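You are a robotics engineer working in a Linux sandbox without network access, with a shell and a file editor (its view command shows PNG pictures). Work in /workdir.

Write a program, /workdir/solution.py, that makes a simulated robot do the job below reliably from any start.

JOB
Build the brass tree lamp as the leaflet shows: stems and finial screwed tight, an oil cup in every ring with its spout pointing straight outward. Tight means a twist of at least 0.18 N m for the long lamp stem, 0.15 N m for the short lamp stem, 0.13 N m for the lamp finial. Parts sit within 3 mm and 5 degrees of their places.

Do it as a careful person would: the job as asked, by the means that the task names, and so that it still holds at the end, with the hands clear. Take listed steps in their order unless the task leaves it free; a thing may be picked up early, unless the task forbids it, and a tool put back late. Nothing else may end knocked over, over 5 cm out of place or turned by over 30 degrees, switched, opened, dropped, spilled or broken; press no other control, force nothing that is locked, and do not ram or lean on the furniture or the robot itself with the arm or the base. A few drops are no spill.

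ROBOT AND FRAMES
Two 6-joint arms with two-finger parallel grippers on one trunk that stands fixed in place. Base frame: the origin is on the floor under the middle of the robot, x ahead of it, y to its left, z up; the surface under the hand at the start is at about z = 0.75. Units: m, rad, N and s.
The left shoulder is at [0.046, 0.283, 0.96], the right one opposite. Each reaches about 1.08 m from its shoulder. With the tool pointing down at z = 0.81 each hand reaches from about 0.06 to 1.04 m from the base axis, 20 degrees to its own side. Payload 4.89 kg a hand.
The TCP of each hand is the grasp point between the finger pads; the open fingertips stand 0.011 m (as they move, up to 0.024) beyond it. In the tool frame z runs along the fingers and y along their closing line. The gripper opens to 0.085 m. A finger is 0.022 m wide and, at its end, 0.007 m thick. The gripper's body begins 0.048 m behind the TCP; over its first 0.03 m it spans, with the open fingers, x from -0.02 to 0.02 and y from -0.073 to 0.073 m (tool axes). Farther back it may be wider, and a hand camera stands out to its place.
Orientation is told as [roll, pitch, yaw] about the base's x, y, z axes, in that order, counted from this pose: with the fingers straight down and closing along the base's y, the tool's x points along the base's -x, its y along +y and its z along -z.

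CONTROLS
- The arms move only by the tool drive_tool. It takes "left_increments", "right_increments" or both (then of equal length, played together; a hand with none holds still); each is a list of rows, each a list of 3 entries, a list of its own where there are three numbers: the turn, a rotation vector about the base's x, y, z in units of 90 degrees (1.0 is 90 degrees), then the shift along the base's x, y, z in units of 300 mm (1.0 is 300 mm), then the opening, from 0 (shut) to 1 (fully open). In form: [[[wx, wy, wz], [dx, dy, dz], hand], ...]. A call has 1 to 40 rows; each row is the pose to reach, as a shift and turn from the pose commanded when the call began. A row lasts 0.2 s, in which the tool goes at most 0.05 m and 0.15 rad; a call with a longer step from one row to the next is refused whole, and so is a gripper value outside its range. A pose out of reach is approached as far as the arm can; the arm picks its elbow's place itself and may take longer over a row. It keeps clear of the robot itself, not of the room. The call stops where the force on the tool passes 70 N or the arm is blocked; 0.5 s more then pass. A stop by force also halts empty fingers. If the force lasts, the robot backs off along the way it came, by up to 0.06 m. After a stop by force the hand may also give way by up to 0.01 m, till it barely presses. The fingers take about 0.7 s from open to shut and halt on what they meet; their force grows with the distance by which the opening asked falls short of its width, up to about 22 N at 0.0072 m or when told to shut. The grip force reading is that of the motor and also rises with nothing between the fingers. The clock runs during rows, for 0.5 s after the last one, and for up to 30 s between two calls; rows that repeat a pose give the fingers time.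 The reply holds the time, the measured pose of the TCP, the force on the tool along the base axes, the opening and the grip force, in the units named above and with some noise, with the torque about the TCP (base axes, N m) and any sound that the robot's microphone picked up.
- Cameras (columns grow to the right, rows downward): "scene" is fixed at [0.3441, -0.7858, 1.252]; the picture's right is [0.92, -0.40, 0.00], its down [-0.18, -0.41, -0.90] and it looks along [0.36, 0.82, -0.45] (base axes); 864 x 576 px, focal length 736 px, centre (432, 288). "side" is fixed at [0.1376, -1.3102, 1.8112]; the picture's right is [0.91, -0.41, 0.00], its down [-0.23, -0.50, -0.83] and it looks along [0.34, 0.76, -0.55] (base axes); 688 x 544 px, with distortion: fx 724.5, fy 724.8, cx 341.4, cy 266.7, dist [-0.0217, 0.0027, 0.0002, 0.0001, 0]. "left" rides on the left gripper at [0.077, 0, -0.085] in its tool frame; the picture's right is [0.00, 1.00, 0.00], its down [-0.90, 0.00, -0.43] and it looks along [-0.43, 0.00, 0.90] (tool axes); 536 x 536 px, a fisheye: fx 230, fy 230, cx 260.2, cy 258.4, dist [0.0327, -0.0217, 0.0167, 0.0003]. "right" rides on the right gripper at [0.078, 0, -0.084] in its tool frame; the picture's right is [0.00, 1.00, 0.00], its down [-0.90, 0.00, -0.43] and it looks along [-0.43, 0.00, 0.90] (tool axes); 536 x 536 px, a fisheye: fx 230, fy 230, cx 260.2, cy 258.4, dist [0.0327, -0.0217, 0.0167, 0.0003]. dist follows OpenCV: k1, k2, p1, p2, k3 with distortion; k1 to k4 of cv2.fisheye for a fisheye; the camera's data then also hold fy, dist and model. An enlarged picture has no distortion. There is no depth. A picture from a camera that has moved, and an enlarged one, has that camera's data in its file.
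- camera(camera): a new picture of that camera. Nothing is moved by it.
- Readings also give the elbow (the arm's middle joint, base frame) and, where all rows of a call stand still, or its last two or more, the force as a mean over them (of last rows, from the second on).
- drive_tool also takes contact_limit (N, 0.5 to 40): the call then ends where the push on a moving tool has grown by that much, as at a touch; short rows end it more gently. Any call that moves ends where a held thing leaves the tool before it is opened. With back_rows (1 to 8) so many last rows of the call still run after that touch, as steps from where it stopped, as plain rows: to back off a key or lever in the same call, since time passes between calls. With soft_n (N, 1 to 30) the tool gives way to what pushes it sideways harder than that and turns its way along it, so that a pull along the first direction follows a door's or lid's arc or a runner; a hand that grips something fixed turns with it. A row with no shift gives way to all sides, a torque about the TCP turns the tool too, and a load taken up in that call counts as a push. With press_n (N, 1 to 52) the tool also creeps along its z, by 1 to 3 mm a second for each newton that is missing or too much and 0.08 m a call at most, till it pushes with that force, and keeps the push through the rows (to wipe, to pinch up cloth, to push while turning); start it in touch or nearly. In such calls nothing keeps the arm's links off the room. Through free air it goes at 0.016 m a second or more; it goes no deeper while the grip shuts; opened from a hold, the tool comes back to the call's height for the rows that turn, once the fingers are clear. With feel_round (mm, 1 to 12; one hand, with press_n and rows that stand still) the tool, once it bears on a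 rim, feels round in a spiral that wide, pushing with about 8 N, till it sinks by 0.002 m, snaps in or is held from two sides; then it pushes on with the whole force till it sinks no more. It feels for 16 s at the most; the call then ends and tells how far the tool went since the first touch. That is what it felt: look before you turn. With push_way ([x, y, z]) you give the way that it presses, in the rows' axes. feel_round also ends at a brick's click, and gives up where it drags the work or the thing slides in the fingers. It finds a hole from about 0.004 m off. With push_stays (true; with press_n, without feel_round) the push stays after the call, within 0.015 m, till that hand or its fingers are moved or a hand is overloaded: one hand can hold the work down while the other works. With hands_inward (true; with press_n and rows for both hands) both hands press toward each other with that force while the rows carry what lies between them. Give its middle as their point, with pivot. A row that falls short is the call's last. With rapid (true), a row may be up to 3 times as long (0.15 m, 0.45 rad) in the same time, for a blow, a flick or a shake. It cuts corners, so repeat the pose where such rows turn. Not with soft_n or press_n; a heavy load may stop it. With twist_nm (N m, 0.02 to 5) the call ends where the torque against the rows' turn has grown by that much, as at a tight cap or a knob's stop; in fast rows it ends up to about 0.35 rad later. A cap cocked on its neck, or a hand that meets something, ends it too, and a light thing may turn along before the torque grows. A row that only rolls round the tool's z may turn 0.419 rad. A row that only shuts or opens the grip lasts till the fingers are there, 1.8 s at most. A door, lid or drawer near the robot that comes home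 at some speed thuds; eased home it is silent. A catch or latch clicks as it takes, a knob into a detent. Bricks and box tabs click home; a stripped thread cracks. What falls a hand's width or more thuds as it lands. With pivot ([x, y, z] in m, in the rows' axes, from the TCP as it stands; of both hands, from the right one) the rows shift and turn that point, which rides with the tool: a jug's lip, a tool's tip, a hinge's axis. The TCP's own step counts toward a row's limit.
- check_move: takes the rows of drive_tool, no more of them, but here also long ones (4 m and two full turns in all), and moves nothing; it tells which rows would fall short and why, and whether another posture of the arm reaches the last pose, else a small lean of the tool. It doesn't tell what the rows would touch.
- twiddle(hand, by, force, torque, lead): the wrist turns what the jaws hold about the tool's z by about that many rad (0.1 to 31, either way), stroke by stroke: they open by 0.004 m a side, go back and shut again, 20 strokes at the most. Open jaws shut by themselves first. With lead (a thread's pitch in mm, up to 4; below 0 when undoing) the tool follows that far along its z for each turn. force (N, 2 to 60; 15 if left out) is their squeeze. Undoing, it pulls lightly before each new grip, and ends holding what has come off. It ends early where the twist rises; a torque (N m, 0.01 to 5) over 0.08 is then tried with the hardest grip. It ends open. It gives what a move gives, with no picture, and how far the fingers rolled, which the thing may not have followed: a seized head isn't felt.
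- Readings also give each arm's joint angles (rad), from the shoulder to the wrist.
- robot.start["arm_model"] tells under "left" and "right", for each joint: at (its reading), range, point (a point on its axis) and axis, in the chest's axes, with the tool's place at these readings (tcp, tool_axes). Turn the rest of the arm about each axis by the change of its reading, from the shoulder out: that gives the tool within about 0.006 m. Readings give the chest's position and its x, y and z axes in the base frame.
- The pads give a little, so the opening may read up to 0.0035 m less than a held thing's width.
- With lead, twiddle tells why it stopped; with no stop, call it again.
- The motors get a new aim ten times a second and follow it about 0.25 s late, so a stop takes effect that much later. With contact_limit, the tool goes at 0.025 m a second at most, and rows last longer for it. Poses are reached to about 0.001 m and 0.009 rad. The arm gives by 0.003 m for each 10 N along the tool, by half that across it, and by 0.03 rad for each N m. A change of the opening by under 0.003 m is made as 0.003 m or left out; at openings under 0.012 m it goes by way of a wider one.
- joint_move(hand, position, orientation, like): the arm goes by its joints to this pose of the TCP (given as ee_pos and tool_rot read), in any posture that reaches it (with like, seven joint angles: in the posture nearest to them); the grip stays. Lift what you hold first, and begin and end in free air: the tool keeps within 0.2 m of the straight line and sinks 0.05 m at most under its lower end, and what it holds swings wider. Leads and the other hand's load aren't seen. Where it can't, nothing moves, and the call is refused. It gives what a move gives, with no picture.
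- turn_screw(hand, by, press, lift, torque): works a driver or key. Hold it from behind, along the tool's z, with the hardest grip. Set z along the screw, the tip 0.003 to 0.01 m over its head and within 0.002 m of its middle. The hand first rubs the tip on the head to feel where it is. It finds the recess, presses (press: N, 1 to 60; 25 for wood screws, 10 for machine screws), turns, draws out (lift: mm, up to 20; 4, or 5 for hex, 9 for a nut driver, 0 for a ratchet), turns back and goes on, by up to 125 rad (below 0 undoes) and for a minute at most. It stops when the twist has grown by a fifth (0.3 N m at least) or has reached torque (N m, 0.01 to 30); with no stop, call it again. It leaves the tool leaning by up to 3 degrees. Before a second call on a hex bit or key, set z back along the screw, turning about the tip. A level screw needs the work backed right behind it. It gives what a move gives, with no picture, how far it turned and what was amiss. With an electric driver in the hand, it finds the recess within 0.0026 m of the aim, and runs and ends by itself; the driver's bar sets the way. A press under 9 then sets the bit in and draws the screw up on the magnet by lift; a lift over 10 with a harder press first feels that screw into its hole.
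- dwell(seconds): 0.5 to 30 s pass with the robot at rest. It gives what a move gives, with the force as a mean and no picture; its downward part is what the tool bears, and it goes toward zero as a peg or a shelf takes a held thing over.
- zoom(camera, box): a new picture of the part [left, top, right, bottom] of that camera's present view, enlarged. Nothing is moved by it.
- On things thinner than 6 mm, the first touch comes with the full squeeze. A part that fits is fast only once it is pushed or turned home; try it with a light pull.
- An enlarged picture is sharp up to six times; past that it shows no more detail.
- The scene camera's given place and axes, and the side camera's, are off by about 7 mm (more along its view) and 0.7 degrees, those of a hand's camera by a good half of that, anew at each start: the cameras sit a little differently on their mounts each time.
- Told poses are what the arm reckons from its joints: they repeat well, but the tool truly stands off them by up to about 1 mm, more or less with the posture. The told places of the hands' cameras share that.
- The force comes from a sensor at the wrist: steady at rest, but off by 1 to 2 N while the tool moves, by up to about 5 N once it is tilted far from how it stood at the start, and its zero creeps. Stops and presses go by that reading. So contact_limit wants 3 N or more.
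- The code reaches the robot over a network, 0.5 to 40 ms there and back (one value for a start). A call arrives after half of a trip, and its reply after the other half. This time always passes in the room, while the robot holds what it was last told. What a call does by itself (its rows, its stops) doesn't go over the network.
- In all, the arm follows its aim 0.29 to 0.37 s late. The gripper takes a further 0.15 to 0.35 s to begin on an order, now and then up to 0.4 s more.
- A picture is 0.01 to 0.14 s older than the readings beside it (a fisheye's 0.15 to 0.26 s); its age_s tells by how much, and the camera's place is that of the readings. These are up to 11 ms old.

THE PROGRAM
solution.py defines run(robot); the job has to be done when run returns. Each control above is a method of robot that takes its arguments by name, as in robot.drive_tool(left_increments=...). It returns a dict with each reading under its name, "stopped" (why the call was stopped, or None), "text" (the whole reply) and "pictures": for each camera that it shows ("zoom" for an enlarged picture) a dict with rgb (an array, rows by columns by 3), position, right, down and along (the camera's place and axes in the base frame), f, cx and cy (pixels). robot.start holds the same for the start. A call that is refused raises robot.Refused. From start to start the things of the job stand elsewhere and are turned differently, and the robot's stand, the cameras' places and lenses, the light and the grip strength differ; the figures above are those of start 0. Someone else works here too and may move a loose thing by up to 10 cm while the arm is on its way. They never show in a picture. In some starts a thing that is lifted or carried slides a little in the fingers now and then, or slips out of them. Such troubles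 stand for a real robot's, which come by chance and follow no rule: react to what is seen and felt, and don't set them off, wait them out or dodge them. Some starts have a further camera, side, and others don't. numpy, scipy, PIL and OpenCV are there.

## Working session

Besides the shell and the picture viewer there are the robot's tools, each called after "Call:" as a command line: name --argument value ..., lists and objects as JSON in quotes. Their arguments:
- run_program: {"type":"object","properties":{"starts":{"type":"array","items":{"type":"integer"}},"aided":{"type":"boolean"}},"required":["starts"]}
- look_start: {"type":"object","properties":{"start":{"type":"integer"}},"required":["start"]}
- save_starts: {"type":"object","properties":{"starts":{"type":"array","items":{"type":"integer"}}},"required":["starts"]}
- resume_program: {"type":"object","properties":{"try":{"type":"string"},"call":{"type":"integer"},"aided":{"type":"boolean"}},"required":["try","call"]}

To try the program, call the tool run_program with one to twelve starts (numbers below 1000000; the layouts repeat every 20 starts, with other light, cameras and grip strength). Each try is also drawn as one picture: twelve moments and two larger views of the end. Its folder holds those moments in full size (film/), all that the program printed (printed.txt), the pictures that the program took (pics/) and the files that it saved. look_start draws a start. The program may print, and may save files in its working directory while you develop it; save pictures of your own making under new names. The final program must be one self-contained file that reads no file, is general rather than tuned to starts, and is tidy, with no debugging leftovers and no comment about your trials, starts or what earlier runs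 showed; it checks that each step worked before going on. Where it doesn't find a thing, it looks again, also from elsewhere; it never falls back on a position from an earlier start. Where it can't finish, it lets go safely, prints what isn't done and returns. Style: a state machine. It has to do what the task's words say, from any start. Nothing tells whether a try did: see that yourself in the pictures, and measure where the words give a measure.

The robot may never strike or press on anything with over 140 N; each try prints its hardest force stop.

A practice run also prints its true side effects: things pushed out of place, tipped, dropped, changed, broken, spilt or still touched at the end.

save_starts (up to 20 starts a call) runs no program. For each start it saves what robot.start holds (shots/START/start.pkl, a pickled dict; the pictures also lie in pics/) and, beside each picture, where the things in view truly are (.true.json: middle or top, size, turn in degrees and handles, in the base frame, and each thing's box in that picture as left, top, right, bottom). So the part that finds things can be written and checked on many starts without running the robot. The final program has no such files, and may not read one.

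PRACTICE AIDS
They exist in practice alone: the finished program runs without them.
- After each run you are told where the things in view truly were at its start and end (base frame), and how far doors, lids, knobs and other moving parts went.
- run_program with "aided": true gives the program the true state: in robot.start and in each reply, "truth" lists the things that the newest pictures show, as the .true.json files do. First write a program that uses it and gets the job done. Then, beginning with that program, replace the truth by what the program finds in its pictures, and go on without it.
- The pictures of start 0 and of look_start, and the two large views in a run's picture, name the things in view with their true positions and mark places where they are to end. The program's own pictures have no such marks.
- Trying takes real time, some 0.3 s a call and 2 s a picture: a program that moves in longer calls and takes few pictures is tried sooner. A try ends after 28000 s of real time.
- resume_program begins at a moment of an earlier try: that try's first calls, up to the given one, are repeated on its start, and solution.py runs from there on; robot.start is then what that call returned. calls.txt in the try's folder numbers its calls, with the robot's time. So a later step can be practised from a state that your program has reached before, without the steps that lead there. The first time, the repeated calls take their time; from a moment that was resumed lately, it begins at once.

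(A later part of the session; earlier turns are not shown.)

```bash
cd /workdir && ls -la . src exp runs && cat build.sh && cat src/00_head.py src/10_shape.py src/15_parts.py
```

```text
.:
total 80
drwxr-xr-x 10 agent agent  4096 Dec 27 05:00 .
drwxr-xr-x 22 root  root   4096 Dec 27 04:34 ..
drwxr-xr-x  2 agent agent  4096 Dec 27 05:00 __pycache__
-rwxr-xr-x  1 agent agent   287 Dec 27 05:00 build.sh
drwxr-xr-x  2 agent agent  4096 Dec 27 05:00 exp
-rw-r--r--  1 agent agent   657 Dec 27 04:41 mont.py
drwxr-xr-x  2 agent agent  4096 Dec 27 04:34 pics
drwxr-xr-x  7 agent agent  4096 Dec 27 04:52 runs
drwxr-xr-x 22 agent agent  4096 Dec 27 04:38 shots
-rw-r--r--  1 agent agent 31549 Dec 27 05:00 solution.py
drwxr-xr-x  2 agent agent  4096 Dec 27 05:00 src
drwxr-xr-x  3 agent agent  4096 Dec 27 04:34 start0
drwxr-xr-x  2 agent agent  4096 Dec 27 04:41 v

exp:
total 65468
drwxr-xr-x  2 agent agent     4096 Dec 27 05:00 .
drwxr-xr-x 10 agent agent     4096 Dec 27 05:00 ..
-rw-r--r--  1 agent agent     2350 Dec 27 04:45 base0.py
-rw-r--r--  1 agent agent     1710 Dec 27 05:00 collect.py
-rw-r--r--  1 agent agent     1652 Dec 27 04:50 dev.py
-rw-r--r--  1 agent agent      332 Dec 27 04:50 left5.pkl
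-rw-r--r--  1 agent agent 28462905 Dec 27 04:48 log5.pkl
-rw-r--r--  1 agent agent 38517967 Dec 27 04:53 log6.pkl
-rw-r--r--  1 agent agent     1710 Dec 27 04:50 m1.py
-rw-r--r--  1 agent agent     2545 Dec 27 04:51 m2.py
-rw-r--r--  1 agent agent      562 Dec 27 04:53 m3.py
-rw-r--r--  1 agent agent      988 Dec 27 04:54 m4.py
-rw-r--r--  1 agent agent     4656 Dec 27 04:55 m5.py
-rw-r--r--  1 agent agent     1263 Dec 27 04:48 rect.py
-rw-r--r--  1 agent agent      332 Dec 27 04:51 right5.pkl

runs:
total 28
drwxr-xr-x  7 agent agent 4096 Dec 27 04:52 .
drwxr-xr-x 10 agent agent 4096 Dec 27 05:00 ..
drwxr-xr-x  4 agent agent 4096 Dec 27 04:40 002_start0
drwxr-xr-x  4 agent agent 4096 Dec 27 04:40 003_start0
drwxr-xr-x  4 agent agent 4096 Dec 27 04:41 004_start1
drwxr-xr-x  4 agent agent 4096 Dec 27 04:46 005_start0
drwxr-xr-x  4 agent agent 4096 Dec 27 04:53 006_start0

src:
total 44
drwxr-xr-x  2 agent agent  4096 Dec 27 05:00 .
drwxr-xr-x 10 agent agent  4096 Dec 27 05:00 ..
-rw-r--r--  1 agent agent  2089 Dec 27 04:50 00_head.py
-rw-r--r--  1 agent agent  3465 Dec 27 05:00 10_shape.py
-rw-r--r--  1 agent agent  3530 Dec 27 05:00 15_parts.py
-rw-r--r--  1 agent agent 10775 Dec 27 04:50 20_fit.py
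-rw-r--r--  1 agent agent  9956 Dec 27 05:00 30_hand.py
#!/bin/bash
# usage: build.sh [extra files appended for development]
cd /workdir
cat src/*.py "$@" > solution.py
if [ $# -gt 0 ]; then sed -i 's/^        self.nearness_maps = {}$/        self.nearness_maps = {}; self.raw = data["rgb"]/' solution.py; fi
python3 -m py_compile solution.py
"""Builds the brass tree lamp in the leaflet's order.

The parts are found by fitting their known shapes to the hand cameras' pictures.
run() steps through a state machine; each state checks its own result.
"""
import math

import cv2
import numpy as np
from scipy.spatial.transform import Rotation

MM = 1e-3
DEG = math.pi / 180
X, Y, Z = np.eye(3)


# ---------------------------------------------------------------- geometry

def rot(vector):
    return Rotation.from_rotvec(vector).as_matrix()


def rotvec(matrix):
    return Rotation.from_matrix(matrix).as_rotvec()


def unit(v):
    return v / (np.linalg.norm(v, axis=-1, keepdims=True) + 1e-15)


def wrap(angle, period=2 * math.pi):
    return (angle + period / 2) % period - period / 2


def heading(angle):
    return np.array([math.cos(angle), math.sin(angle), 0.0])


def bearing(v):
    return math.atan2(v[1], v[0])


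def angle_between(a, b):
    return math.atan2(np.linalg.norm(np.cross(a, b)), a @ b)


def swing(a, b):
    """The smallest rotation that takes the direction a to b."""
    return rot(unit(np.cross(a, b)) * angle_between(a, b))


class Pose:
    """A rigid placement: rotation R and position p."""

    def __init__(self, R=np.eye(3), p=(0, 0, 0)):
        self.R, self.p = np.array(R, float), np.array(p, float)

    def __matmul__(self, other):
        return Pose(self.R @ other.R, self.R @ other.p + self.p)

    def __call__(self, points):
        return np.asarray(points) @ self.R.T + self.p

    def inv(self):
        return Pose(self.R.T, -self.R.T @ self.p)

    def shifted(self, step):
        return Pose(self.R, self.p + step)

    def turned(self, vector, about=None):
        about = self.p if about is None else about
        turn = rot(vector)
        return Pose(turn @ self.R, about + turn @ (self.p - about))

    @property
    def axis(self):
        return self.R[:, 2]

    @property
    def yaw(self):
        return bearing(self.R[:, 0])

    @property
    def tilt(self):
        return angle_between(self.axis, Z)


def upright(p, yaw=0.0):
    return Pose(rot(Z * yaw), p)


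# ---------------------------------------------------------------- shapes

def lathe(profile, sides=36, at=(0, 0)):
    """Rings of points of a turned body; the profile is (radius, height) in mm, bottom first."""
    r, z = np.array(profile, float).T
    a = np.arange(sides) * 2 * math.pi / sides
    return np.stack([at[0] + np.outer(r, np.cos(a)), at[1] + np.outer(r, np.sin(a)),
                     np.outer(z, np.ones(sides))], -1) * MM


def prism(outline, bottom, top):
    """Rings of points of a flat piece with this anticlockwise outline, in mm."""
    outline = np.array(outline, float)
    spine = outline * [1, 0] + [0, outline[:, 1].mean()]
    layers = ((spine, bottom), (outline, bottom), (outline, top), (spine, top))
    return np.array([np.column_stack([xy, np.full(len(xy), z)]) for xy, z in layers]) * MM


class Shape:
    """A mesh made of lofts, with points along its edges to be matched against pictures."""

    def __init__(self, lofts, crease=42 * DEG, spacing=1.2 * MM):
        ends, normals, triangles, first = [], [], [], 0
        for loft in lofts:
            index = first + np.arange(loft.shape[0] * loft.shape[1]).reshape(loft.shape[:2])
            first += index.size
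            beside, after = np.roll(index, -1, 1), np.roll(loft, -1, 1)
            normal = unit(np.cross(after[1:] - loft[:-1], loft[1:] - after[:-1]) / MM ** 2)
            ends += [np.stack([index[1:-1], beside[1:-1]], -1), np.stack([index[:-1], index[1:]], -1)]
            normals += [np.stack([normal[:-1], normal[1:]], 2), np.stack([np.roll(normal, 1, 1), normal], 2)]
            triangles += [np.stack([index[:-1], beside[:-1], beside[1:]], -1),
                          np.stack([index[:-1], beside[1:], index[1:]], -1)]
        self.vertices = np.concatenate([loft.reshape(-1, 3) for loft in lofts])
        self.triangles = np.concatenate([t.reshape(-1, 3) for t in triangles])
        ends = np.concatenate([e.reshape(-1, 2) for e in ends])
        normals = np.concatenate([n.reshape(-1, 2, 3) for n in normals])
        run = self.vertices[ends[:, 1]] - self.vertices[ends[:, 0]]
        length = np.linalg.norm(run, axis=1)
        real = (length > 0.05 * MM) & (np.linalg.norm(normals, axis=2).min(1) > 0.5)
        count = np.where(real, np.maximum(1, np.round(length / spacing)), 0).astype(int)
        edge = np.repeat(np.arange(len(ends)), count)
        self.ends = ends[edge]
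        self.along = (np.arange(len(edge)) - (np.cumsum(count) - count)[edge] + 0.5) / count[edge]
        self.points = self.vertices[self.ends[:, 0]] + run[edge] * self.along[:, None]
        self.tangents, self.normals = unit(run[edge]), normals[edge]
        self.sharp = (self.normals[:, 0] * self.normals[:, 1]).sum(1) < math.cos(crease)
        self.middle = (self.vertices.min(0) + self.vertices.max(0)) / 2
        self.radius = np.linalg.norm(self.vertices - self.middle, axis=1).max()

    def edges_facing(self, eye):
        """Indices of the creases and outline points that face an eye at this place."""
        front = np.einsum('nkj,nj->nk', self.normals, eye - self.points) > 0
        return np.flatnonzero((front[:, 0] != front[:, 1]) | (self.sharp & front[:, 0]))


class Body:
    """A shape at a pose."""

    def __init__(self, shape, pose):
        self.shape, self.pose = shape, pose

    @property
    def middle(self):
        return self.pose(self.shape.middle)

    def at(self, pose):
        return Body(self.shape, pose)


# ---------------------------------------------------------------- the lamp's parts (profiles in mm)

HUB_HEIGHT, HUB_RADIUS = 16 * MM, 15 * MM
RING_FLOOR, RING_HEIGHT = 3 * MM, 9.6 * MM
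CUP_HEIGHT, CUP_RADIUS = 25.5 * MM, 20.5 * MM
STEM_RADIUS = 14 * MM


class Foot(Shape):
    name = 'lamp foot'
    shoulder, height = 75 * MM, 102 * MM

    def __init__(self):
        super().__init__([lathe([
            (0, 0), (72, 0), (72, 5), (70.5, 6.7), (66, 7.8), (62.5, 14), (45, 24.3), (27.6, 32), (16.3, 37.5),
            (12, 46), (19, 53.9), (12, 62.3), (12, 69.9), (18, 69.9), (18, 75), (4.8, 75), (4.8, 100.5),
            (4, 102), (0, 102)], 72)])


class Tier(Shape):
    """A hub with arms that end in rings; the first arm lies along x. turn is its angle in the leaflet."""
    shoulder = HUB_HEIGHT

    def __init__(self, name, arms, reach, bore, waist, turn):
        self.name, self.arms, self.reach, self.turn = name, arms, reach * MM, turn * DEG
        self.period = 2 * math.pi / arms
        ring = lathe([(0, 0), (15.1, 0), (15.1, 9.6), (13.1, 9.6), (11.5, 8.1), (11.5, 3), (0, 3)], 24, (reach, 0))
        side = [(14, 5.5), (waist, 3.2), (waist + 3.9, 7.3), (reach - 14.4, 4)]
        arm = prism([(x, -y) for x, y in side] + side[::-1], 0, 4.3)
        hub = lathe([(bore, 8), (bore, 0), (15, 0), (15, 16), (bore, 16), (bore, 8)], 48)
        super().__init__([hub] + [piece @ rot(Z * k * self.period).T for k in range(arms) for piece in (ring, arm)])

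    def seat(self, ring):
        """Where a cup sits in this ring, its spout (x) pointing outward."""
        return upright(self.reach * heading(ring * self.period) + RING_FLOOR * Z, ring * self.period)


class Spindle(Shape):
    """A stem or the finial: bored and tapped below, with a plain band for the fingers."""

    def __init__(self, name, bore, pitch, twist, band, profile):
        self.name, self.pitch, self.twist = name, pitch, twist
        self.band_radius, self.band_bottom, self.shoulder = np.array(band) * MM
        self.height = profile[-1][1] * MM
        collar = [(0, 13), (bore, 13), (bore, 0), (14, 0), (14, 5.4), (10.9, 9.4), (10, 13.3)]
        super().__init__([lathe(collar + profile)])


class Cup(Shape):
    name = 'oil cup'

    def __init__(self):
        loft = lathe([(0, 0), (10.4, 0), (10.4, 7.2), (13.5, 8.8), (20.25, 17.1), (20.5, 25.5), (18.9, 25.5),
                      (17, 17.7), (9, 11), (0, 10)], 48)
        spout = np.exp(-(wrap(np.arange(48) * math.pi / 24) / 0.302) ** 2)
        loft[..., :2] *= (1 + 0.422 * np.outer([0, 0, 0, 0, 0.38, 1, 1, 0.38, 0, 0], spout))[..., None]
        super().__init__([loft], crease=60 * DEG)


FOOT, CUP = Foot(), Cup()
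TIERS = [Tier('large lamp tier', 6, 88, 5.38, 43.2, 0),
         Tier('medium lamp tier', 4, 64, 4.38, 31, 45),
         Tier('small lamp tier', 3, 46, 3.38, 23.2, 0)]
SPINDLES = [
    Spindle('long lamp stem', 5.2, 1.5, 0.18, (14, 55.3, 70.7), [
        (8, 13.3), (8, 17.3), (12.5, 22.2), (8, 27.1), (8, 39.3), (12.5, 44.3), (8, 49.3), (8, 51.3), (14, 55.3),
        (14, 70.7), (3.8, 70.7), (3.8, 96.2), (2.9, 97.2), (0, 97.2)]),
    Spindle('short lamp stem', 4.1, 1.25, 0.15, (14, 37.6, 52.8), [
        (8, 13.3), (8, 17.6), (12.5, 22.6), (8, 27.6), (8, 33.3), (14, 37.6), (14, 52.8), (2.8, 52.8), (2.8, 78.5),
        (2, 79.4), (0, 79.4)]),
    Spindle('lamp finial', 3.1, 1.0, 0.13, (13, 32.1, 46.1), [
        (7, 13.3), (7, 20.3), (11, 23.2), (7, 26.4), (13, 32.1), (13, 46.1), (8.2, 54.8), (3.1, 62.1), (0.8, 72),
        (0, 72)])]
```

```bash
cd /workdir && cat src/20_fit.py src/30_hand.py
```

```text
# ---------------------------------------------------------------- pictures and fitting

class Picture:
    """An undistorted picture, with the pose of the tool that took it."""

    def __init__(self, data, tool, mount, blockers=()):
        self.tool, self.camera, self.blockers = tool, tool @ mount, list(blockers)
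        self.f, self.centre = data['f'], np.array([data['cx'], data['cy']]) - 0.5
        self.rgb = cv2.GaussianBlur(data['rgb'].astype(np.float32), (0, 0), 0.9)
        self.size = np.array(self.rgb.shape[1::-1])
        red, green, blue = cv2.split(self.rgb)
        channels = cv2.merge([(red + green + blue) / 3, green - blue, 0.6 * (red - green)])
        gain = 160 / (60 + cv2.GaussianBlur(self.rgb.mean(2), (0, 0), 3))[..., None]
        self.slopes = [cv2.Sobel(channels, cv2.CV_32F, dx, 1 - dx) / 8 * gain for dx in (1, 0)]
        self.nearness_maps = {}

    def project(self, points, camera=None):
        camera = camera or self.camera
        local = (points - camera.p) @ camera.R
        return self.centre + self.f * local[..., :2] / np.maximum(local[..., 2:], 1e-4)

    def holds(self, pixels, margin=3):
        return ((pixels > margin) & (pixels < self.size - 1 - margin)).all(-1)

    def pixels_per_metre(self, point):
        return self.f / max((point - self.camera.p) @ self.camera.axis, 0.02)

    def front_faces(self, body):
        """The body's triangles that face the camera: corner pixels and inverse depths."""
        world = body.pose(body.shape.vertices)
        depth = ((world - self.camera.p) @ self.camera.axis)[body.shape.triangles]
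        corners = self.project(world)[body.shape.triangles]
        front = (cross2(corners[:, 1] - corners[:, 0], corners[:, 2] - corners[:, 0]) < -1e-3)
        front &= (depth.min(1) > 0.01) & (corners.max(1) > 0).all(1) & (corners.min(1) < self.size).all(1)
        return corners[front], 1 / depth[front]

    def hidden(self, points, bodies):
        """Which points lie behind one of the bodies or the hand's own fingers."""
        pixels, depth = self.project(points), (points - self.camera.p) @ self.camera.axis
        result = np.zeros(len(points), bool)
        for body in list(bodies) + self.blockers:
            corners, nearness = self.front_faces(body)
            if not len(corners):
                continue
            low, high = corners.min(1), corners.max(1)
            near = np.flatnonzero(~result & (pixels > low.min(0)).all(1) & (pixels < high.max(0)).all(1))
            u, v = pixels[near, :1], pixels[near, 1:]
            i, j = np.nonzero((u > low[:, 0]) & (u < high[:, 0]) & (v > low[:, 1]) & (v < high[:, 1]))
            spokes = corners[j] - pixels[near[i]][:, None]
            share = cross2(np.roll(spokes, -1, 1), np.roll(spokes, -2, 1))
            share /= share.sum(1, keepdims=True)
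            covers = (share > -1e-6).all(1) & ((share * nearness[j]).sum(1) > 1 / (depth[near[i]] - 0.5 * MM))
            result[near[i[covers]]] = True
        return result

    def visible_edges(self, body, others=(), most=900):
        """Indices of the body's edge points that this picture should show."""
        index = body.shape.edges_facing(body.pose.inv()(self.camera.p))
        index = index[self.holds(self.project(body.pose(body.shape.points[index])))]
        if len(index) > most:
            index = index[np.linspace(0, len(index) - 1, most).astype(int)]
        return index[~self.hidden(body.pose(body.shape.points[index]), [body, *others])]

    def edge_pixels(self, body, index):
        """Pixels of these edge points, and the edges' normals in the picture."""
        points, tangents = body.shape.points[index], body.shape.tangents[index]
        pixels = self.project(body.pose(points))
        run = unit(self.project(body.pose(points + 0.1 * MM * tangents)) - pixels)
        return pixels, np.column_stack([run[:, 1], -run[:, 0]])

    def find_edges(self, pixels, normals, reach):
        """For each pixel the step along its normal to the likeliest edge, and that edge's weight."""
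        steps = np.arange(-math.ceil(reach) - 1, math.ceil(reach) + 2)
        grid = (pixels[:, None] + steps[:, None] * normals[:, None]).astype(np.float32)
        gx, gy = (cv2.remap(s, grid, None, cv2.INTER_LINEAR) for s in self.slopes)
        nx, ny = normals[:, 0, None, None], normals[:, 1, None, None]
        across = np.linalg.norm(gx * nx + gy * ny, axis=2)
        aslant = np.linalg.norm(gx * ny - gy * nx, axis=2)[:, 1:-1]
        before, here, after = across[:, :-2], across[:, 1:-1], across[:, 2:]
        peak = (here >= before) & (here > after) & (here > 3) & (aslant < 0.55 * here)
        weight = peak * here / (here + 8)
        best = np.argmax(weight / (1 + (2 * steps[1:-1] / reach) ** 2), 1)
        row = np.arange(len(pixels))
        a, b, c = before[row, best], here[row, best], after[row, best]
        fraction = np.clip(0.5 * (a - c) / np.minimum(a - 2 * b + c, -1e-6), -0.5, 0.5)
        return steps[1:-1][best] + fraction, weight[row, best]

    def nearness(self, width):
        """For each of twelve edge directions, a map of how near each pixel is to such an edge."""
        width = max(1, round(width))
        if width not in self.nearness_maps:
            gx, gy = self.slopes
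            xx, xy, yy = (gx * gx).sum(2), (gx * gy).sum(2), (gy * gy).sum(2)
            direction, strength = 0.5 * np.arctan2(2 * xy, xx - yy), np.sqrt(np.hypot(2 * xy, xx - yy))
            v, u = np.indices(strength.shape, np.float32)
            du, dv = np.cos(direction), np.sin(direction)
            crest = strength > 4.5
            for side in (-1, 1):
                crest &= strength >= cv2.remap(strength, u + side * du, v + side * dv, cv2.INTER_LINEAR)
            maps = []
            for k in range(12):
                blank = ~(crest & (np.abs(wrap(direction - k * math.pi / 12, math.pi)) < 17 * DEG))
                distance = cv2.distanceTransform(blank.astype(np.uint8), cv2.DIST_L2, 3)
                maps.append(1 / (1 + (np.minimum(distance, 1e3) / width) ** 2))
            self.nearness_maps[width] = np.pad(np.array(maps), ((0, 0), (1, 1), (1, 1)))
        return self.nearness_maps[width]


def cross2(a, b):
    return a[..., 0] * b[..., 1] - a[..., 1] * b[..., 0]


def slide(pictures, body, shifts, width, others=()):
    """How well the body's edges match the pictures after each of these shifts, from 0 to 1."""
    total, count = np.zeros(len(shifts)), 0
    for picture in pictures:
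        index = picture.visible_edges(body, others, most=350)
        normals = picture.edge_pixels(body, index)[1]
        direction = np.round(np.arctan2(normals[:, 1], normals[:, 0]) * 12 / math.pi).astype(int) % 12
        pixels = picture.project(body.pose(body.shape.points[index]) + shifts[:, None])
        u, v = np.moveaxis(np.clip(np.round(pixels).astype(int) + 1, 0, picture.size + 1), -1, 0)
        total += picture.nearness(width * picture.pixels_per_metre(body.middle))[direction, v, u].sum(1)
        count += len(index)
    return total / max(count, 30)


def lattice(directions, reach, step):
    ticks = np.arange(-round(reach / step), round(reach / step) + 1) * step
    return np.stack(np.meshgrid(*[ticks] * len(directions)), -1).reshape(-1, len(directions)) @ np.array(directions)


def search(pictures, body, poses, shifts, width, others=()):
    """The body at the best of these poses and shifts."""
    scores = np.array([slide(pictures, body.at(pose), shifts, width, others) for pose in poses])
    i, j = np.unravel_index(np.argmax(scores), scores.shape)
    return body.at(poses[i].shifted(shifts[j]))


def adjust(pictures, arrange, spread, reaches, others=()):
    """Robust least squares of edge distances.

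    arrange(x) gives the bodies and the camera's mount (None to keep it) for the parameters x,
    which start at zero and are expected within spread. reaches are the search widths in metres.
    """
    spread = np.asarray(spread, float)
    x = np.zeros(len(spread))
    for reach in reaches:
        bodies, mount = arrange(x)
        matches = []
        for picture in pictures:
            picture.camera = picture.tool @ mount if mount else picture.camera
            for k, body in enumerate(bodies):
                index = picture.visible_edges(body, bodies[:k] + bodies[k + 1:] + list(others))
                if len(index) > 5:
                    pixels, normals = picture.edge_pixels(body, index)
                    width = max(2.0, reach * picture.pixels_per_metre(body.middle))
                    step, weight = picture.find_edges(pixels, normals, width)
                    matches.append((picture, k, index, normals, (pixels * normals).sum(1) + step, weight, width))
        if not matches:
            break

        def misses(x):
            bodies, mount = arrange(x)
            return np.concatenate([
                (picture.project(bodies[k].pose(bodies[k].shape.points[index]), mount and picture.tool @ mount)
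                 * normals).sum(1) - goal for picture, k, index, normals, goal, _, _ in matches])

        weight = np.concatenate([m[5] for m in matches])
        scale = np.concatenate([np.full(len(m[5]), m[6] / 3) for m in matches])
        miss = misses(x)
        slope = np.column_stack([(misses(x + d) - miss) / 0.01 for d in np.diag(0.01 * spread)])
        step = np.zeros(len(x))
        for _ in range(6):
            trust = weight / (1 + ((miss + slope @ step) / scale) ** 2) ** 2 / (4 * scale) ** 2
            step = -np.linalg.solve(slope.T * trust @ slope + np.eye(len(x)), slope.T * trust @ miss + x / spread)
        x = x + step * spread
    return x


def agreement(pictures, body, others=()):
    """The share of the body's visible edge points that lie on an edge in the pictures."""
    hits = []
    for picture in pictures:
        index = picture.visible_edges(body, others)
        if len(index):
            step, weight = picture.find_edges(*picture.edge_pixels(body, index), 3.0)
            limit = max(1.2, 0.25 * MM * picture.pixels_per_metre(body.middle))
            hits += list((weight > 0) & (np.abs(step) < limit))
    return sum(hits) / max(len(hits), 40)


REACHES = np.array([2, 1.5, 1, 0.7, 0.5, 0.4]) * MM


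def refine(pictures, body, spread, others=(), reaches=REACHES, about=None):
    """The body at its best pose nearby. spread: three shifts and three turns, in the base's axes."""
    about = body.middle if about is None else about
    spread = np.array(spread, float)
    free = np.flatnonzero(spread)

    def arrange(x):
        change = np.zeros(6)
        change[free] = x
        return [body.at(body.pose.turned(change[3:], about).shifted(change[:3]))], None

    return arrange(adjust(pictures, arrange, spread[free], reaches, others))[0][0]


# ---------------------------------------------------------------- arms and hands

DOWN = np.diag([-1.0, 1.0, -1.0])
FULL_OPENING = 85.3 * MM
TOLD_MOUNT = Pose(np.array([[0, 1, 0], [-0.90286, 0, -0.42993], [-0.42993, 0, 0.90286]]).T, (0.0769, 0, -0.0843))


def fingertip(opening):
    """How far the pads reach beyond the TCP."""
    return np.interp(opening / MM, [0, 30, 41, 51, 70, 85], [19, 18.7, 17.6, 16, 11.5, 6]) * MM


def gripper_boxes(opening):
    """The gripper as boxes in the tool frame: (box, low or high corner, axis)."""
    half, tip = opening / 2 / MM, fingertip(opening) / MM
    side = [[(-11, half, tip - 12), (11, half + 7, tip)],
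            [(-11, half, tip - 38), (11, half + 11.5, tip - 9)],
            [(-19, half, tip - 56), (19, min(half + 38, 73), tip - 38)],
            [(-20, 0, -100), (20, 73, tip - 56)]]
    side[-1][1] = (20, 73, min(tip - 56, -48))
    other = [[(x0, -y1, z0), (x1, -y0, z1)] for (x0, y0, z0), (x1, y1, z1) in side]
    rest = [[(-38, -38, -200), (38, 38, -88)], [(30, -15, -122), (98, 15, -76)], [(-55, -22, -122), (-30, 22, -78)]]
    return np.array(side + other + rest, float) * MM


def box_loft(low, high):
    (x0, y0, z0), (x1, y1, z1) = low / MM, high / MM
    return prism([(x0, y0), (x1, y0), (x1, y1), (x0, y1)], z0, z1)


def box_corners(boxes):
    return np.stack([boxes[:, [i, j, k], [0, 1, 2]] for i in (0, 1) for j in (0, 1) for k in (0, 1)], 1).reshape(-1, 3)


def box_distance(points, boxes):
    if not len(points):
        return 1.0
    outside = np.maximum(boxes[:, None, 0] - points, points - boxes[:, None, 1])
    return math.sqrt((np.maximum(outside, 0) ** 2).sum(2).min())


def segment_distance(points, a, b):
    share = np.clip((points - a) @ (b - a) / ((b - a) @ (b - a)), 0, 1)
    return np.linalg.norm(points - a - share[:, None] * (b - a), axis=1).min(initial=1.0)


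class Arm:
    """Elbow-up kinematics of one arm, measured from the robot's own description of it."""

    def __init__(self, start, side):
        model = start['arm_model'][side]
        points = np.array(model['point']) + start['chest position']
        across = np.array(model['axis'][1])
        flat = points - np.outer(points @ across, across)
        self.base = points[0]
        self.upper_arm, self.forearm = np.linalg.norm(flat[3] - flat[1]), np.linalg.norm(flat[4] - flat[3])
        self.offset, self.wrist = (points[6] - points[0]) @ across, np.linalg.norm(flat[6, :2] - flat[4, :2])
        self.tool = np.linalg.norm(points[5] - start['chest position'] - model['tcp'] + self.wrist * unit(
            np.cross(across, Z)))
        self.roll_limit = model['range'][6][1] - 0.06

    def wrist_frame(self, p, axis):
        """The wrist's place, the direction across the arm's plane, and the axis of the last joint but one."""
        wrist = p - self.tool * axis
        out = (wrist - self.base)[:2]
        forward = bearing(out) - math.asin(np.clip(self.offset / np.linalg.norm(out), -1, 1))
        across = heading(forward + math.pi / 2)
        return wrist, across, unit(np.cross(axis, across))

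    def roll(self, pose):
        """The angle of the last joint."""
        ahead = self.wrist_frame(pose.p, pose.axis)[2]
        return math.atan2(np.cross(ahead, pose.R[:, 0]) @ pose.axis, -ahead @ pose.R[:, 0])

    def posed(self, p, axis, roll):
        x = rot(-axis * roll) @ -self.wrist_frame(p, axis)[2]
        return Pose(np.column_stack([x, np.cross(axis, x), axis]), p)

    def slack(self, pose):
        """How much farther the arm could stretch; negative where the pose can't be had."""
        wrist, across, ahead = self.wrist_frame(pose.p, pose.axis)
        span = np.linalg.norm(wrist - self.wrist * ahead - self.offset * across - self.base)
        if abs(self.roll(pose)) > self.roll_limit or abs(pose.axis @ across) > 0.9 or span < 0.3:
            return -1.0
        return self.upper_arm + self.forearm - 0.006 - span

    def links(self, pose):
        """The wrist and forearm as capsules: two ends and a radius each."""
        wrist, across, ahead = self.wrist_frame(pose.p, pose.axis)
        knuckle = wrist - self.wrist * ahead
        line = knuckle - self.offset * across - self.base
        span = min(np.linalg.norm(line), self.upper_arm + self.forearm)
        bend = math.acos(min(1.0, (self.upper_arm ** 2 + span ** 2 - self.forearm ** 2) / (2 * self.upper_arm * span)))
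        elbow = self.base + self.upper_arm * (rot(-across * bend) @ unit(line))
        return [(wrist + 0.09 * pose.axis, wrist - 0.03 * pose.axis, 0.046), (wrist, knuckle - 0.03 * ahead, 0.046),
                (knuckle, self.base + line, 0.048), (self.base + line, elbow, 0.05)]

    def between(self, a, b, step, turn):
        """Poses from a (left out) to b, the last joint turning the way that its range allows."""
        roll_a, roll_b = self.roll(a), self.roll(b)
        lean = rotvec(swing(a.axis, b.axis))
        spin = abs(roll_b - roll_a) + np.linalg.norm(lean) + abs(wrap(bearing(b.p - self.base) - bearing(a.p - self.base)))
        count = int(max(np.linalg.norm(b.p - a.p) / step, spin / turn)) + 1
        return [self.posed(a.p + s * (b.p - a.p), rot(s * lean) @ a.axis, roll_a + s * (roll_b - roll_a))
                for s in np.arange(1, count + 1) / count]


class Trouble(Exception):
    """A step didn't work; the state machine decides how to go on."""


class Hand:
    """One arm with its gripper and camera. Poses are in the frame of the camera's told place."""

    def __init__(self, robot, side):
        self.robot, self.side, self.arm = robot, side, Arm(robot.start, side)
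        self.reading, self.lens = robot.start, robot.start['pictures'][side]
        self.mount, self.bias = TOLD_MOUNT, np.zeros(3)
        self.asked = FULL_OPENING
        self.load = None
        self.tool_of(self.lens)

    def read(self, name):
        return np.array(self.reading[f'{self.side}_{name}'], float)

    @property
    def pose(self):
        return Pose(Rotation.from_euler('xyz', self.read('tool_rot')).as_matrix() @ DOWN, self.read('ee_pos') + self.bias)

    @property
    def opening(self):
        return float(self.read('opening'))

    def tool_of(self, data):
        axes = Rotation.from_matrix(np.column_stack([data['right'], data['down'], data['along']])).as_matrix()
        tool = Pose(axes, data['position']) @ TOLD_MOUNT.inv()
        self.bias = tool.p - self.read('ee_pos')
        return tool

    def follow(self, poses, **options):
        """Drives through the poses, one a row. Returns why it was stopped, or None."""
        poses, grip = list(poses), min(1.0, max(0.0, self.asked / FULL_OPENING))
        while poses:
            here, rows = self.pose, []
            while poses and len(rows) < 40:
                turn = rotvec(poses[0].R @ here.R.T)
                if np.linalg.norm(turn) > 2.9:
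                    break
                rows.append([(turn / (math.pi / 2)).tolist(), ((poses.pop(0).p - here.p) / 0.3).tolist(), grip])
            self.reading = self.robot.drive_tool(**{f'{self.side}_increments': rows}, **options)
            if self.reading['stopped']:
                return self.reading['stopped']
        return None

    def rows_through(self, goals, step, turn=0.13):
        """Rows along straight legs to the goals, easing in at the start and out at the end."""
        poses = [self.pose]
        for goal in goals:
            poses += self.arm.between(poses[-1], goal, step / 4, turn / 4)
        ramp = [1, 2, 3] if len(poses) > 12 else [1] * min(2, (len(poses) - 1) // 2)
        first, last = np.cumsum(ramp, dtype=int), len(poses) - 1 - np.cumsum([0] + ramp)[::-1]
        start = first[-1] if ramp else 0
        middle = np.linspace(start, last[0], math.ceil((last[0] - start) / 4) + 1).round().astype(int)
        return [poses[i] for i in sorted({*first, *middle, *last} - {0})]

    def move(self, *goals, step=0.04, rest=2, **options):
        return self.follow(self.rows_through(goals, step) + [goals[-1]] * rest, **options)

    def settle(self, goal):
        """Goes to the goal and takes out what is left of the error."""
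        stopped = self.move(goal, step=0.02)
        if not stopped and np.linalg.norm(self.pose.p - goal.p) > 0.25 * MM:
            stopped = self.move(goal)
        return stopped

    def set_opening(self, opening):
        self.asked = min(opening, FULL_OPENING)
        self.follow([self.pose] * 3)

    def wait(self, seconds=0.5):
        self.reading = self.robot.dwell(seconds=seconds)

    def picture(self, centre, radius):
        """An enlarged picture of a ball of this radius round the centre."""
        camera = self.pose @ self.mount
        sight = camera.inv()(centre)
        spread = math.asin(min(radius / np.linalg.norm(sight), 0.8))
        rim = rot(unit(np.cross(sight, X)) * spread) @ sight
        rays = unit(np.array([rot(unit(sight) * a) @ rim for a in np.arange(8) * math.pi / 4]))
        angle = np.arccos(rays[:, 2]).clip(0, 1.05)
        bent = angle * np.polyval([*self.lens['dist'][::-1], 1], angle ** 2)
        pixels = self.lens['f'] * bent[:, None] * unit(rays[:, :2]) + (self.lens['cx'], self.lens['cy'])
        box = np.concatenate([pixels.min(0) - 1, pixels.max(0) + 1]).clip(0, self.lens['rgb'].shape[0] - 1)
        data = self.robot.zoom(camera=self.side, box=box.round().astype(int).tolist())['pictures']['zoom']
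        tool = self.tool_of(data)
        blockers = [Body(Shape([box_loft(*b) for b in gripper_boxes(self.opening)[:8]], spacing=1.0), tool)]
        return Picture(data, tool, self.mount, blockers)

    def eye_on(self, point, distance, side, slant, lean=0.0):
        """The tool pose that puts the camera on this side of the point, slanted so far from overhead."""
        R = rot(Z * (side + math.pi)) @ rot(-Y * lean) @ DOWN
        eye = point + distance * (math.sin(slant) * heading(side) + math.cos(slant) * Z)
        return Pose(R, eye - R @ self.mount.p)
```

```bash
cd /workdir && cat exp/collect.py exp/dev.py exp/rect.py mont.py
```

```text
import pickle, os
def run(robot):
    print(os.getcwd(), os.path.exists('/workdir/exp'))
    hands=[Hand(robot,'left'),Hand(robot,'right')]
    for h in hands: print(vars(h.arm), h.arm.roll(h.pose), h.read('joint angles')[6])
    foot=np.array([t['centre'] for t in robot.start['truth'] if t['name']=='lamp foot'][0]);foot[2]=0.759
    log={}
    for h,s in zip(hands,(1,-1)):
        o=hands[s>0]
        o.move(Pose(DOWN,[0.45,-s*0.45,1.08]))
        L=log[h.side]=[]
        def shot(tag,c,r):
            P=h.picture(c,r);L.append((tag,dict(rgb=P.raw,f=P.f,cx=P.centre[0]+.5,cy=P.centre[1]+.5),P.tool.R,P.tool.p,h.opening))
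        h.move(Pose(DOWN,[0.6,s*0.1,1.06]));shot('wide',np.array([.7,0,.76]),.28)
        home=bearing(h.arm.base-foot)
        for side,d,slant,lean in [(0,.34,.05,0),(-1.9,.25,.35,0),(-0.9,.27,.95,.5),(0,.23,.6,0),(0.9,.27,.95,.5),(1.9,.25,.35,0),(2.7,.22,.15,-.0)]:
            g=h.eye_on(foot+Z*.04,d,home+side,slant,lean)
            if h.arm.slack(g)<0: print('skip',h.side,side,round(h.arm.slack(g),3));continue
            top=max(h.pose.p[2],g.p[2],0.93)
            st=h.move(Pose(h.pose.R,[*h.pose.p[:2],top]),Pose(g.R,[*g.p[:2],top]),g)
            if st: print(st)
            shot('foot',foot+Z*.04,.09)
        h.move(h.pose.shifted(Z*.08))
        for x,y in [(-.12,.12),(-.12,.36),(.12,.36),(.12,.12)]:
            g=Pose(DOWN,foot+[x+.04,s*y,.26])
            while h.arm.slack(g)<0.01: g=g.shifted(-.01*unit((g.p-h.arm.base)*[1,1,0]))
            st=h.move(g)
            if st: print(st)
            shot('survey',foot+[.08,s*.23,0],.24)
        h.move(Pose(DOWN,[0.6,s*0.3,1.06]))
    pickle.dump(dict(log=log,truth=robot.start['truth']),open('log.pkl','wb'))
import glob,pickle,sys,time
sys.path.insert(0,'/workdir/exp')
import rect
for _f in sorted(glob.glob('/workdir/src/*.py')):
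    exec(compile(open(_f).read(),_f,'exec'))
NOM=Pose(np.array([[0,1,0],[-0.90286,0,-0.42993],[-0.42993,0,0.90286]]).T,[0.0769,0,-0.0843])
def oldpic(e,mount=NOM,ee=False):
    p=e['pic'];C=Rotation.from_matrix(np.stack([p['right'],p['down'],p['along']],1)).as_matrix()
    tool=Pose(C,p['position'])@NOM.inv()
    if ee: tool=Pose(tool.R,e['p'])
    P=Picture(p,tool,mount);P.raw=p['rgb'];return P
def overlay(P,bodies,others=(),s=1,crop=None,txt=''):
    im=cv2.resize(np.clip(getattr(P,'raw',P.rgb),0,255).astype(np.uint8),None,fx=s,fy=s,interpolation=cv2.INTER_CUBIC)
    for k,b in enumerate(bodies):
        idx=P.visible_edges(b,list(bodies[:k])+list(bodies[k+1:])+list(others),most=3000)
        if not len(idx): continue
        px,n=P.edge_pixels(b,idx);st,w=P.find_edges(px,n,3.)
        lim=max(1.2,0.25*MM*P.pixels_per_metre(b.middle))
        for q,a,c in zip(px,st,w):
            cv2.circle(im,tuple(np.round(((q+.5)*s-.5)*16).astype(int)),14,(0,160,0) if c>0 and abs(a)<lim else (0,60,255),-1,cv2.LINE_AA,4)
    if txt: cv2.putText(im,txt,(4,14),0,.5,(0,255,255),1)
    return im
def aspic(P):
    C=P.camera
    return dict(position=C.p,right=C.R[:,0],down=C.R[:,1],along=C.R[:,2],f=P.f,cx=P.centre[0]+.5,cy=P.centre[1]+.5,rgb=P.raw)
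def morph(shape,lofts):
    import copy
    s=copy.copy(shape);V=np.concatenate([l.reshape(-1,3) for l in lofts]);s.vertices=V
    s.points=V[s.ends[:,0]]*(1-s.along[:,None])+V[s.ends[:,1]]*s.along[:,None];return s
np.set_printoptions(precision=3,suppress=True,linewidth=160)
import numpy as np,cv2,pickle
def proj(p,P):
    d=P-p['position'];z=d@p['along']
    return np.stack([p['cx']+p['f']*(d@p['right'])/z,p['cy']+p['f']*(d@p['down'])/z],-1)
def rect(p,c,u,v,w,h,s=10,grid=5):
    c=np.array(c,float);u=np.array(u,float);v=np.array(v,float)
    a=(np.arange(int(w*s))-w*s/2)/s/1000;b=-(np.arange(int(h*s))-h*s/2)/s/1000
    P=c+a[None,:,None]*u+b[:,None,None]*v
    uv=proj(p,P).astype(np.float32)-.5
    im=cv2.remap(p['rgb'],uv[...,0],uv[...,1],cv2.INTER_CUBIC)
    o=im.copy()
    if grid:
        for k in range(-int(w/2//grid),int(w/2//grid)+1):
            x=int(w*s/2+k*grid*s);cv2.line(o,(x,0),(x,im.shape[0]),(0,255,255),1);cv2.putText(im,str(k*grid),(x+1,10),0,.33,(255,255,255))
        for k in range(-int(h/2//grid),int(h/2//grid)+1):
            y=int(h*s/2-k*grid*s);cv2.line(o,(0,y),(im.shape[1],y),(0,255,255),1);cv2.putText(im,str(k*grid),(1,y-1),0,.33,(255,255,255))
        im=cv2.addWeighted(im,.7,o,.3,0)
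    return im
def save(ims,cols,out='v/a.png'):
    w=max(i.shape[1] for i in ims);h=max(i.shape[0] for i in ims)
    M=np.zeros((h*((len(ims)+cols-1)//cols),w*cols,3),np.uint8)
    for k,i in enumerate(ims): M[k//cols*h:k//cols*h+i.shape[0],k%cols*w:k%cols*w+i.shape[1]]=i
    cv2.imwrite(out,M[...,::-1])
import sys,glob
from PIL import Image, ImageDraw
def mont(fs,out,cols=3,size=None,label=True):
    ims=[Image.open(f).convert('RGB') for f in fs]
    if size: ims=[i.resize((size,int(size*i.size[1]/i.size[0])),Image.LANCZOS) for i in ims]
    w=max(i.size[0] for i in ims);h=max(i.size[1] for i in ims)
    rows=(len(ims)+cols-1)//cols
    M=Image.new('RGB',(w*cols,h*rows))
    for k,i in enumerate(ims):
        if label: ImageDraw.Draw(i).text((3,3),fs[k].split('/')[-1][:-4],fill=(0,255,0))
        M.paste(i,((k%cols)*w,(k//cols)*h))
    M.save(out)
if __name__=='__main__':
    mont(sys.argv[4:],sys.argv[1],int(sys.argv[2]),int(sys.argv[3]) or None)
```

Call:
run_program --starts '[0]' --aided true

```text
start 0: the program ran to its end; ended at 114 s after 55 calls; force stops 0; side effects: none; picture: runs/007_start0/film.png
truly, at the start (base frame, m): lamp foot middle [0.67, 0.05, 0.81], turned -90.0 degrees; oil cup middle [0.575, -0.109, 0.772], turned -90.0 degrees; oil cup middle [0.575, -0.184, 0.772], turned -90.0 degrees; oil cup middle [0.575, -0.259, 0.772], turned -90.0 degrees; large lamp tier middle [0.65, 0.355, 0.767], turned 0.0 degrees; oil cup middle [0.649, -0.109, 0.772], turned -90.0 degrees; oil cup middle [0.649, -0.184, 0.772], turned -90.0 degrees; medium lamp tier middle [0.81, 0.215, 0.767], turned -70.0 degrees; oil cup middle [0.575, -0.334, 0.772], turned -90.0 degrees; oil cup middle [0.649, -0.259, 0.772], turned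 -90.0 degrees; oil cup middle [0.649, -0.334, 0.772], turned -90.0 degrees; oil cup middle [0.723, -0.109, 0.772], turned -90.0 degrees; small lamp tier middle [0.841, 0.398, 0.767], turned -75.0 degrees; oil cup middle [0.723, -0.184, 0.772], turned -90.0 degrees; oil cup middle [0.723, -0.259, 0.772], turned -90.0 degrees; oil cup middle [0.723, -0.334, 0.772], turned -90.0 degrees
truly, at the end (base frame, m): lamp foot middle [0.67, 0.05, 0.81], turned -90.0 degrees; oil cup middle [0.575, -0.109, 0.772], turned -90.0 degrees; oil cup middle [0.575, -0.184, 0.772], turned -90.0 degrees; oil cup middle [0.575, -0.259, 0.772], turned -90.0 degrees; large lamp tier middle [0.65, 0.355, 0.767], turned 0.0 degrees; oil cup middle [0.649, -0.109, 0.772], turned -90.0 degrees; oil cup middle [0.649, -0.184, 0.772], turned -90.0 degrees; medium lamp tier middle [0.81, 0.215, 0.767], turned -70.0 degrees; oil cup middle [0.575, -0.334, 0.772], turned -90.0 degrees; oil cup middle [0.649, -0.259, 0.772], turned -90.0 degrees; oil cup middle [0.649, -0.334, 0.772], turned -90.0 degrees; oil cup middle [0.723, -0.109, 0.772], turned -90.0 degrees; small lamp tier middle [0.841, 0.398, 0.767], turned -75.0 degrees; oil cup middle [0.723, -0.184, 0.772], turned -90.0 degrees; oil cup middle [0.723, -0.259, 0.772], turned -90.0 degrees; oil cup middle [0.723, -0.334, 0.772], turned -90.0 degrees
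/workdir/runs/007_start0 True
{'base': array([0.0601, 0.4201, 0.9601]), 'upper_arm': np.float64(0.4249871982028902), 'forearm': np.float64(0.39192398410358986), 'offset': np.float64(-0.13401305999999996), 'wrist': np.float64(0.09992871388716885), 'tool': np.float64(0.24210000623965208), 'roll_limit': 2.99433} 0.09997757621592768 0.099
{'base': array([ 0.0601, -0.4199,  0.9601]), 'upper_arm': np.float64(0.4249896086109898), 'forearm': np.float64(0.3920035400371661), 'offset': np.float64(0.13411524999999996), 'wrist': np.float64(0.10018344774809905), 'tool': np.float64(0.24180037104607113), 'roll_limit': 2.99433} -0.2214726215800105 0.223
```

```bash
cd /workdir && ls runs/007_start0 runs/007_start0/pics | head -60 && cat runs/007_start0/calls.txt | cut -c1-200 | head -70
```

```text
runs/007_start0:
calls.txt
film
film.png
log.pkl
pics
printed.txt
solution.py

runs/007_start0/pics:
000_left.json
000_left.png
000_right.json
000_right.png
000_scene.json
000_scene.png
000_side.json
000_side.png
004_zoom.json
004_zoom.png
006_zoom.json
006_zoom.png
009_zoom.json
009_zoom.png
011_zoom.json
011_zoom.png
014_zoom.json
014_zoom.png
016_zoom.json
016_zoom.png
019_zoom.json
019_zoom.png
021_zoom.json
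021_zoom.png
026_zoom.json
026_zoom.png
028_zoom.json
028_zoom.png
031_zoom.json
031_zoom.png
033_zoom.json
033_zoom.png
039_zoom.json
039_zoom.png
041_zoom.json
041_zoom.png
044_zoom.json
044_zoom.png
046_zoom.json
046_zoom.png
049_zoom.json
049_zoom.png
051_zoom.json
051_zoom.png
054_zoom.json
054_zoom.png
056_zoom.json
056_zoom.png
062_zoom.json
062_zoom.png
1 3.7 s drive_tool
2 6.4 s drive_tool
3 6.4 s zoom
4 9.1 s drive_tool
5 9.1 s zoom
6 14.4 s drive_tool
7 14.4 s zoom
8 18.5 s drive_tool
9 18.5 s zoom
10 23.4 s drive_tool
11 23.4 s zoom
12 28.1 s drive_tool
13 28.1 s zoom
14 32.4 s drive_tool
15 32.4 s zoom
16 35.5 s drive_tool
17 35.5 s zoom
18 37.6 s drive_tool
19 43.1 s drive_tool
20 43.1 s zoom
21 46.2 s drive_tool
22 46.2 s zoom
23 49.1 s drive_tool
24 49.1 s zoom
25 52.0 s drive_tool
26 52.0 s zoom
27 55.1 s drive_tool
28 58.0 s drive_tool
29 61.9 s drive_tool
30 61.9 s zoom
31 64.8 s drive_tool
32 64.8 s zoom
33 70.1 s drive_tool
34 70.1 s zoom
35 74.4 s drive_tool
36 74.4 s zoom
37 79.1 s drive_tool
38 79.1 s zoom
39 84.0 s drive_tool
40 84.0 s zoom
41 88.1 s drive_tool
42 88.1 s zoom
43 91.2 s drive_tool
44 91.2 s zoom
45 93.5 s drive_tool
46 99.0 s drive_tool
47 101.0 s drive_tool
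48 101.1 s zoom
49 104.2 s drive_tool
50 104.2 s zoom
51 107.0 s drive_tool
52 107.0 s zoom
53 110.2 s drive_tool
54 110.2 s zoom
55 113.7 s drive_tool
```

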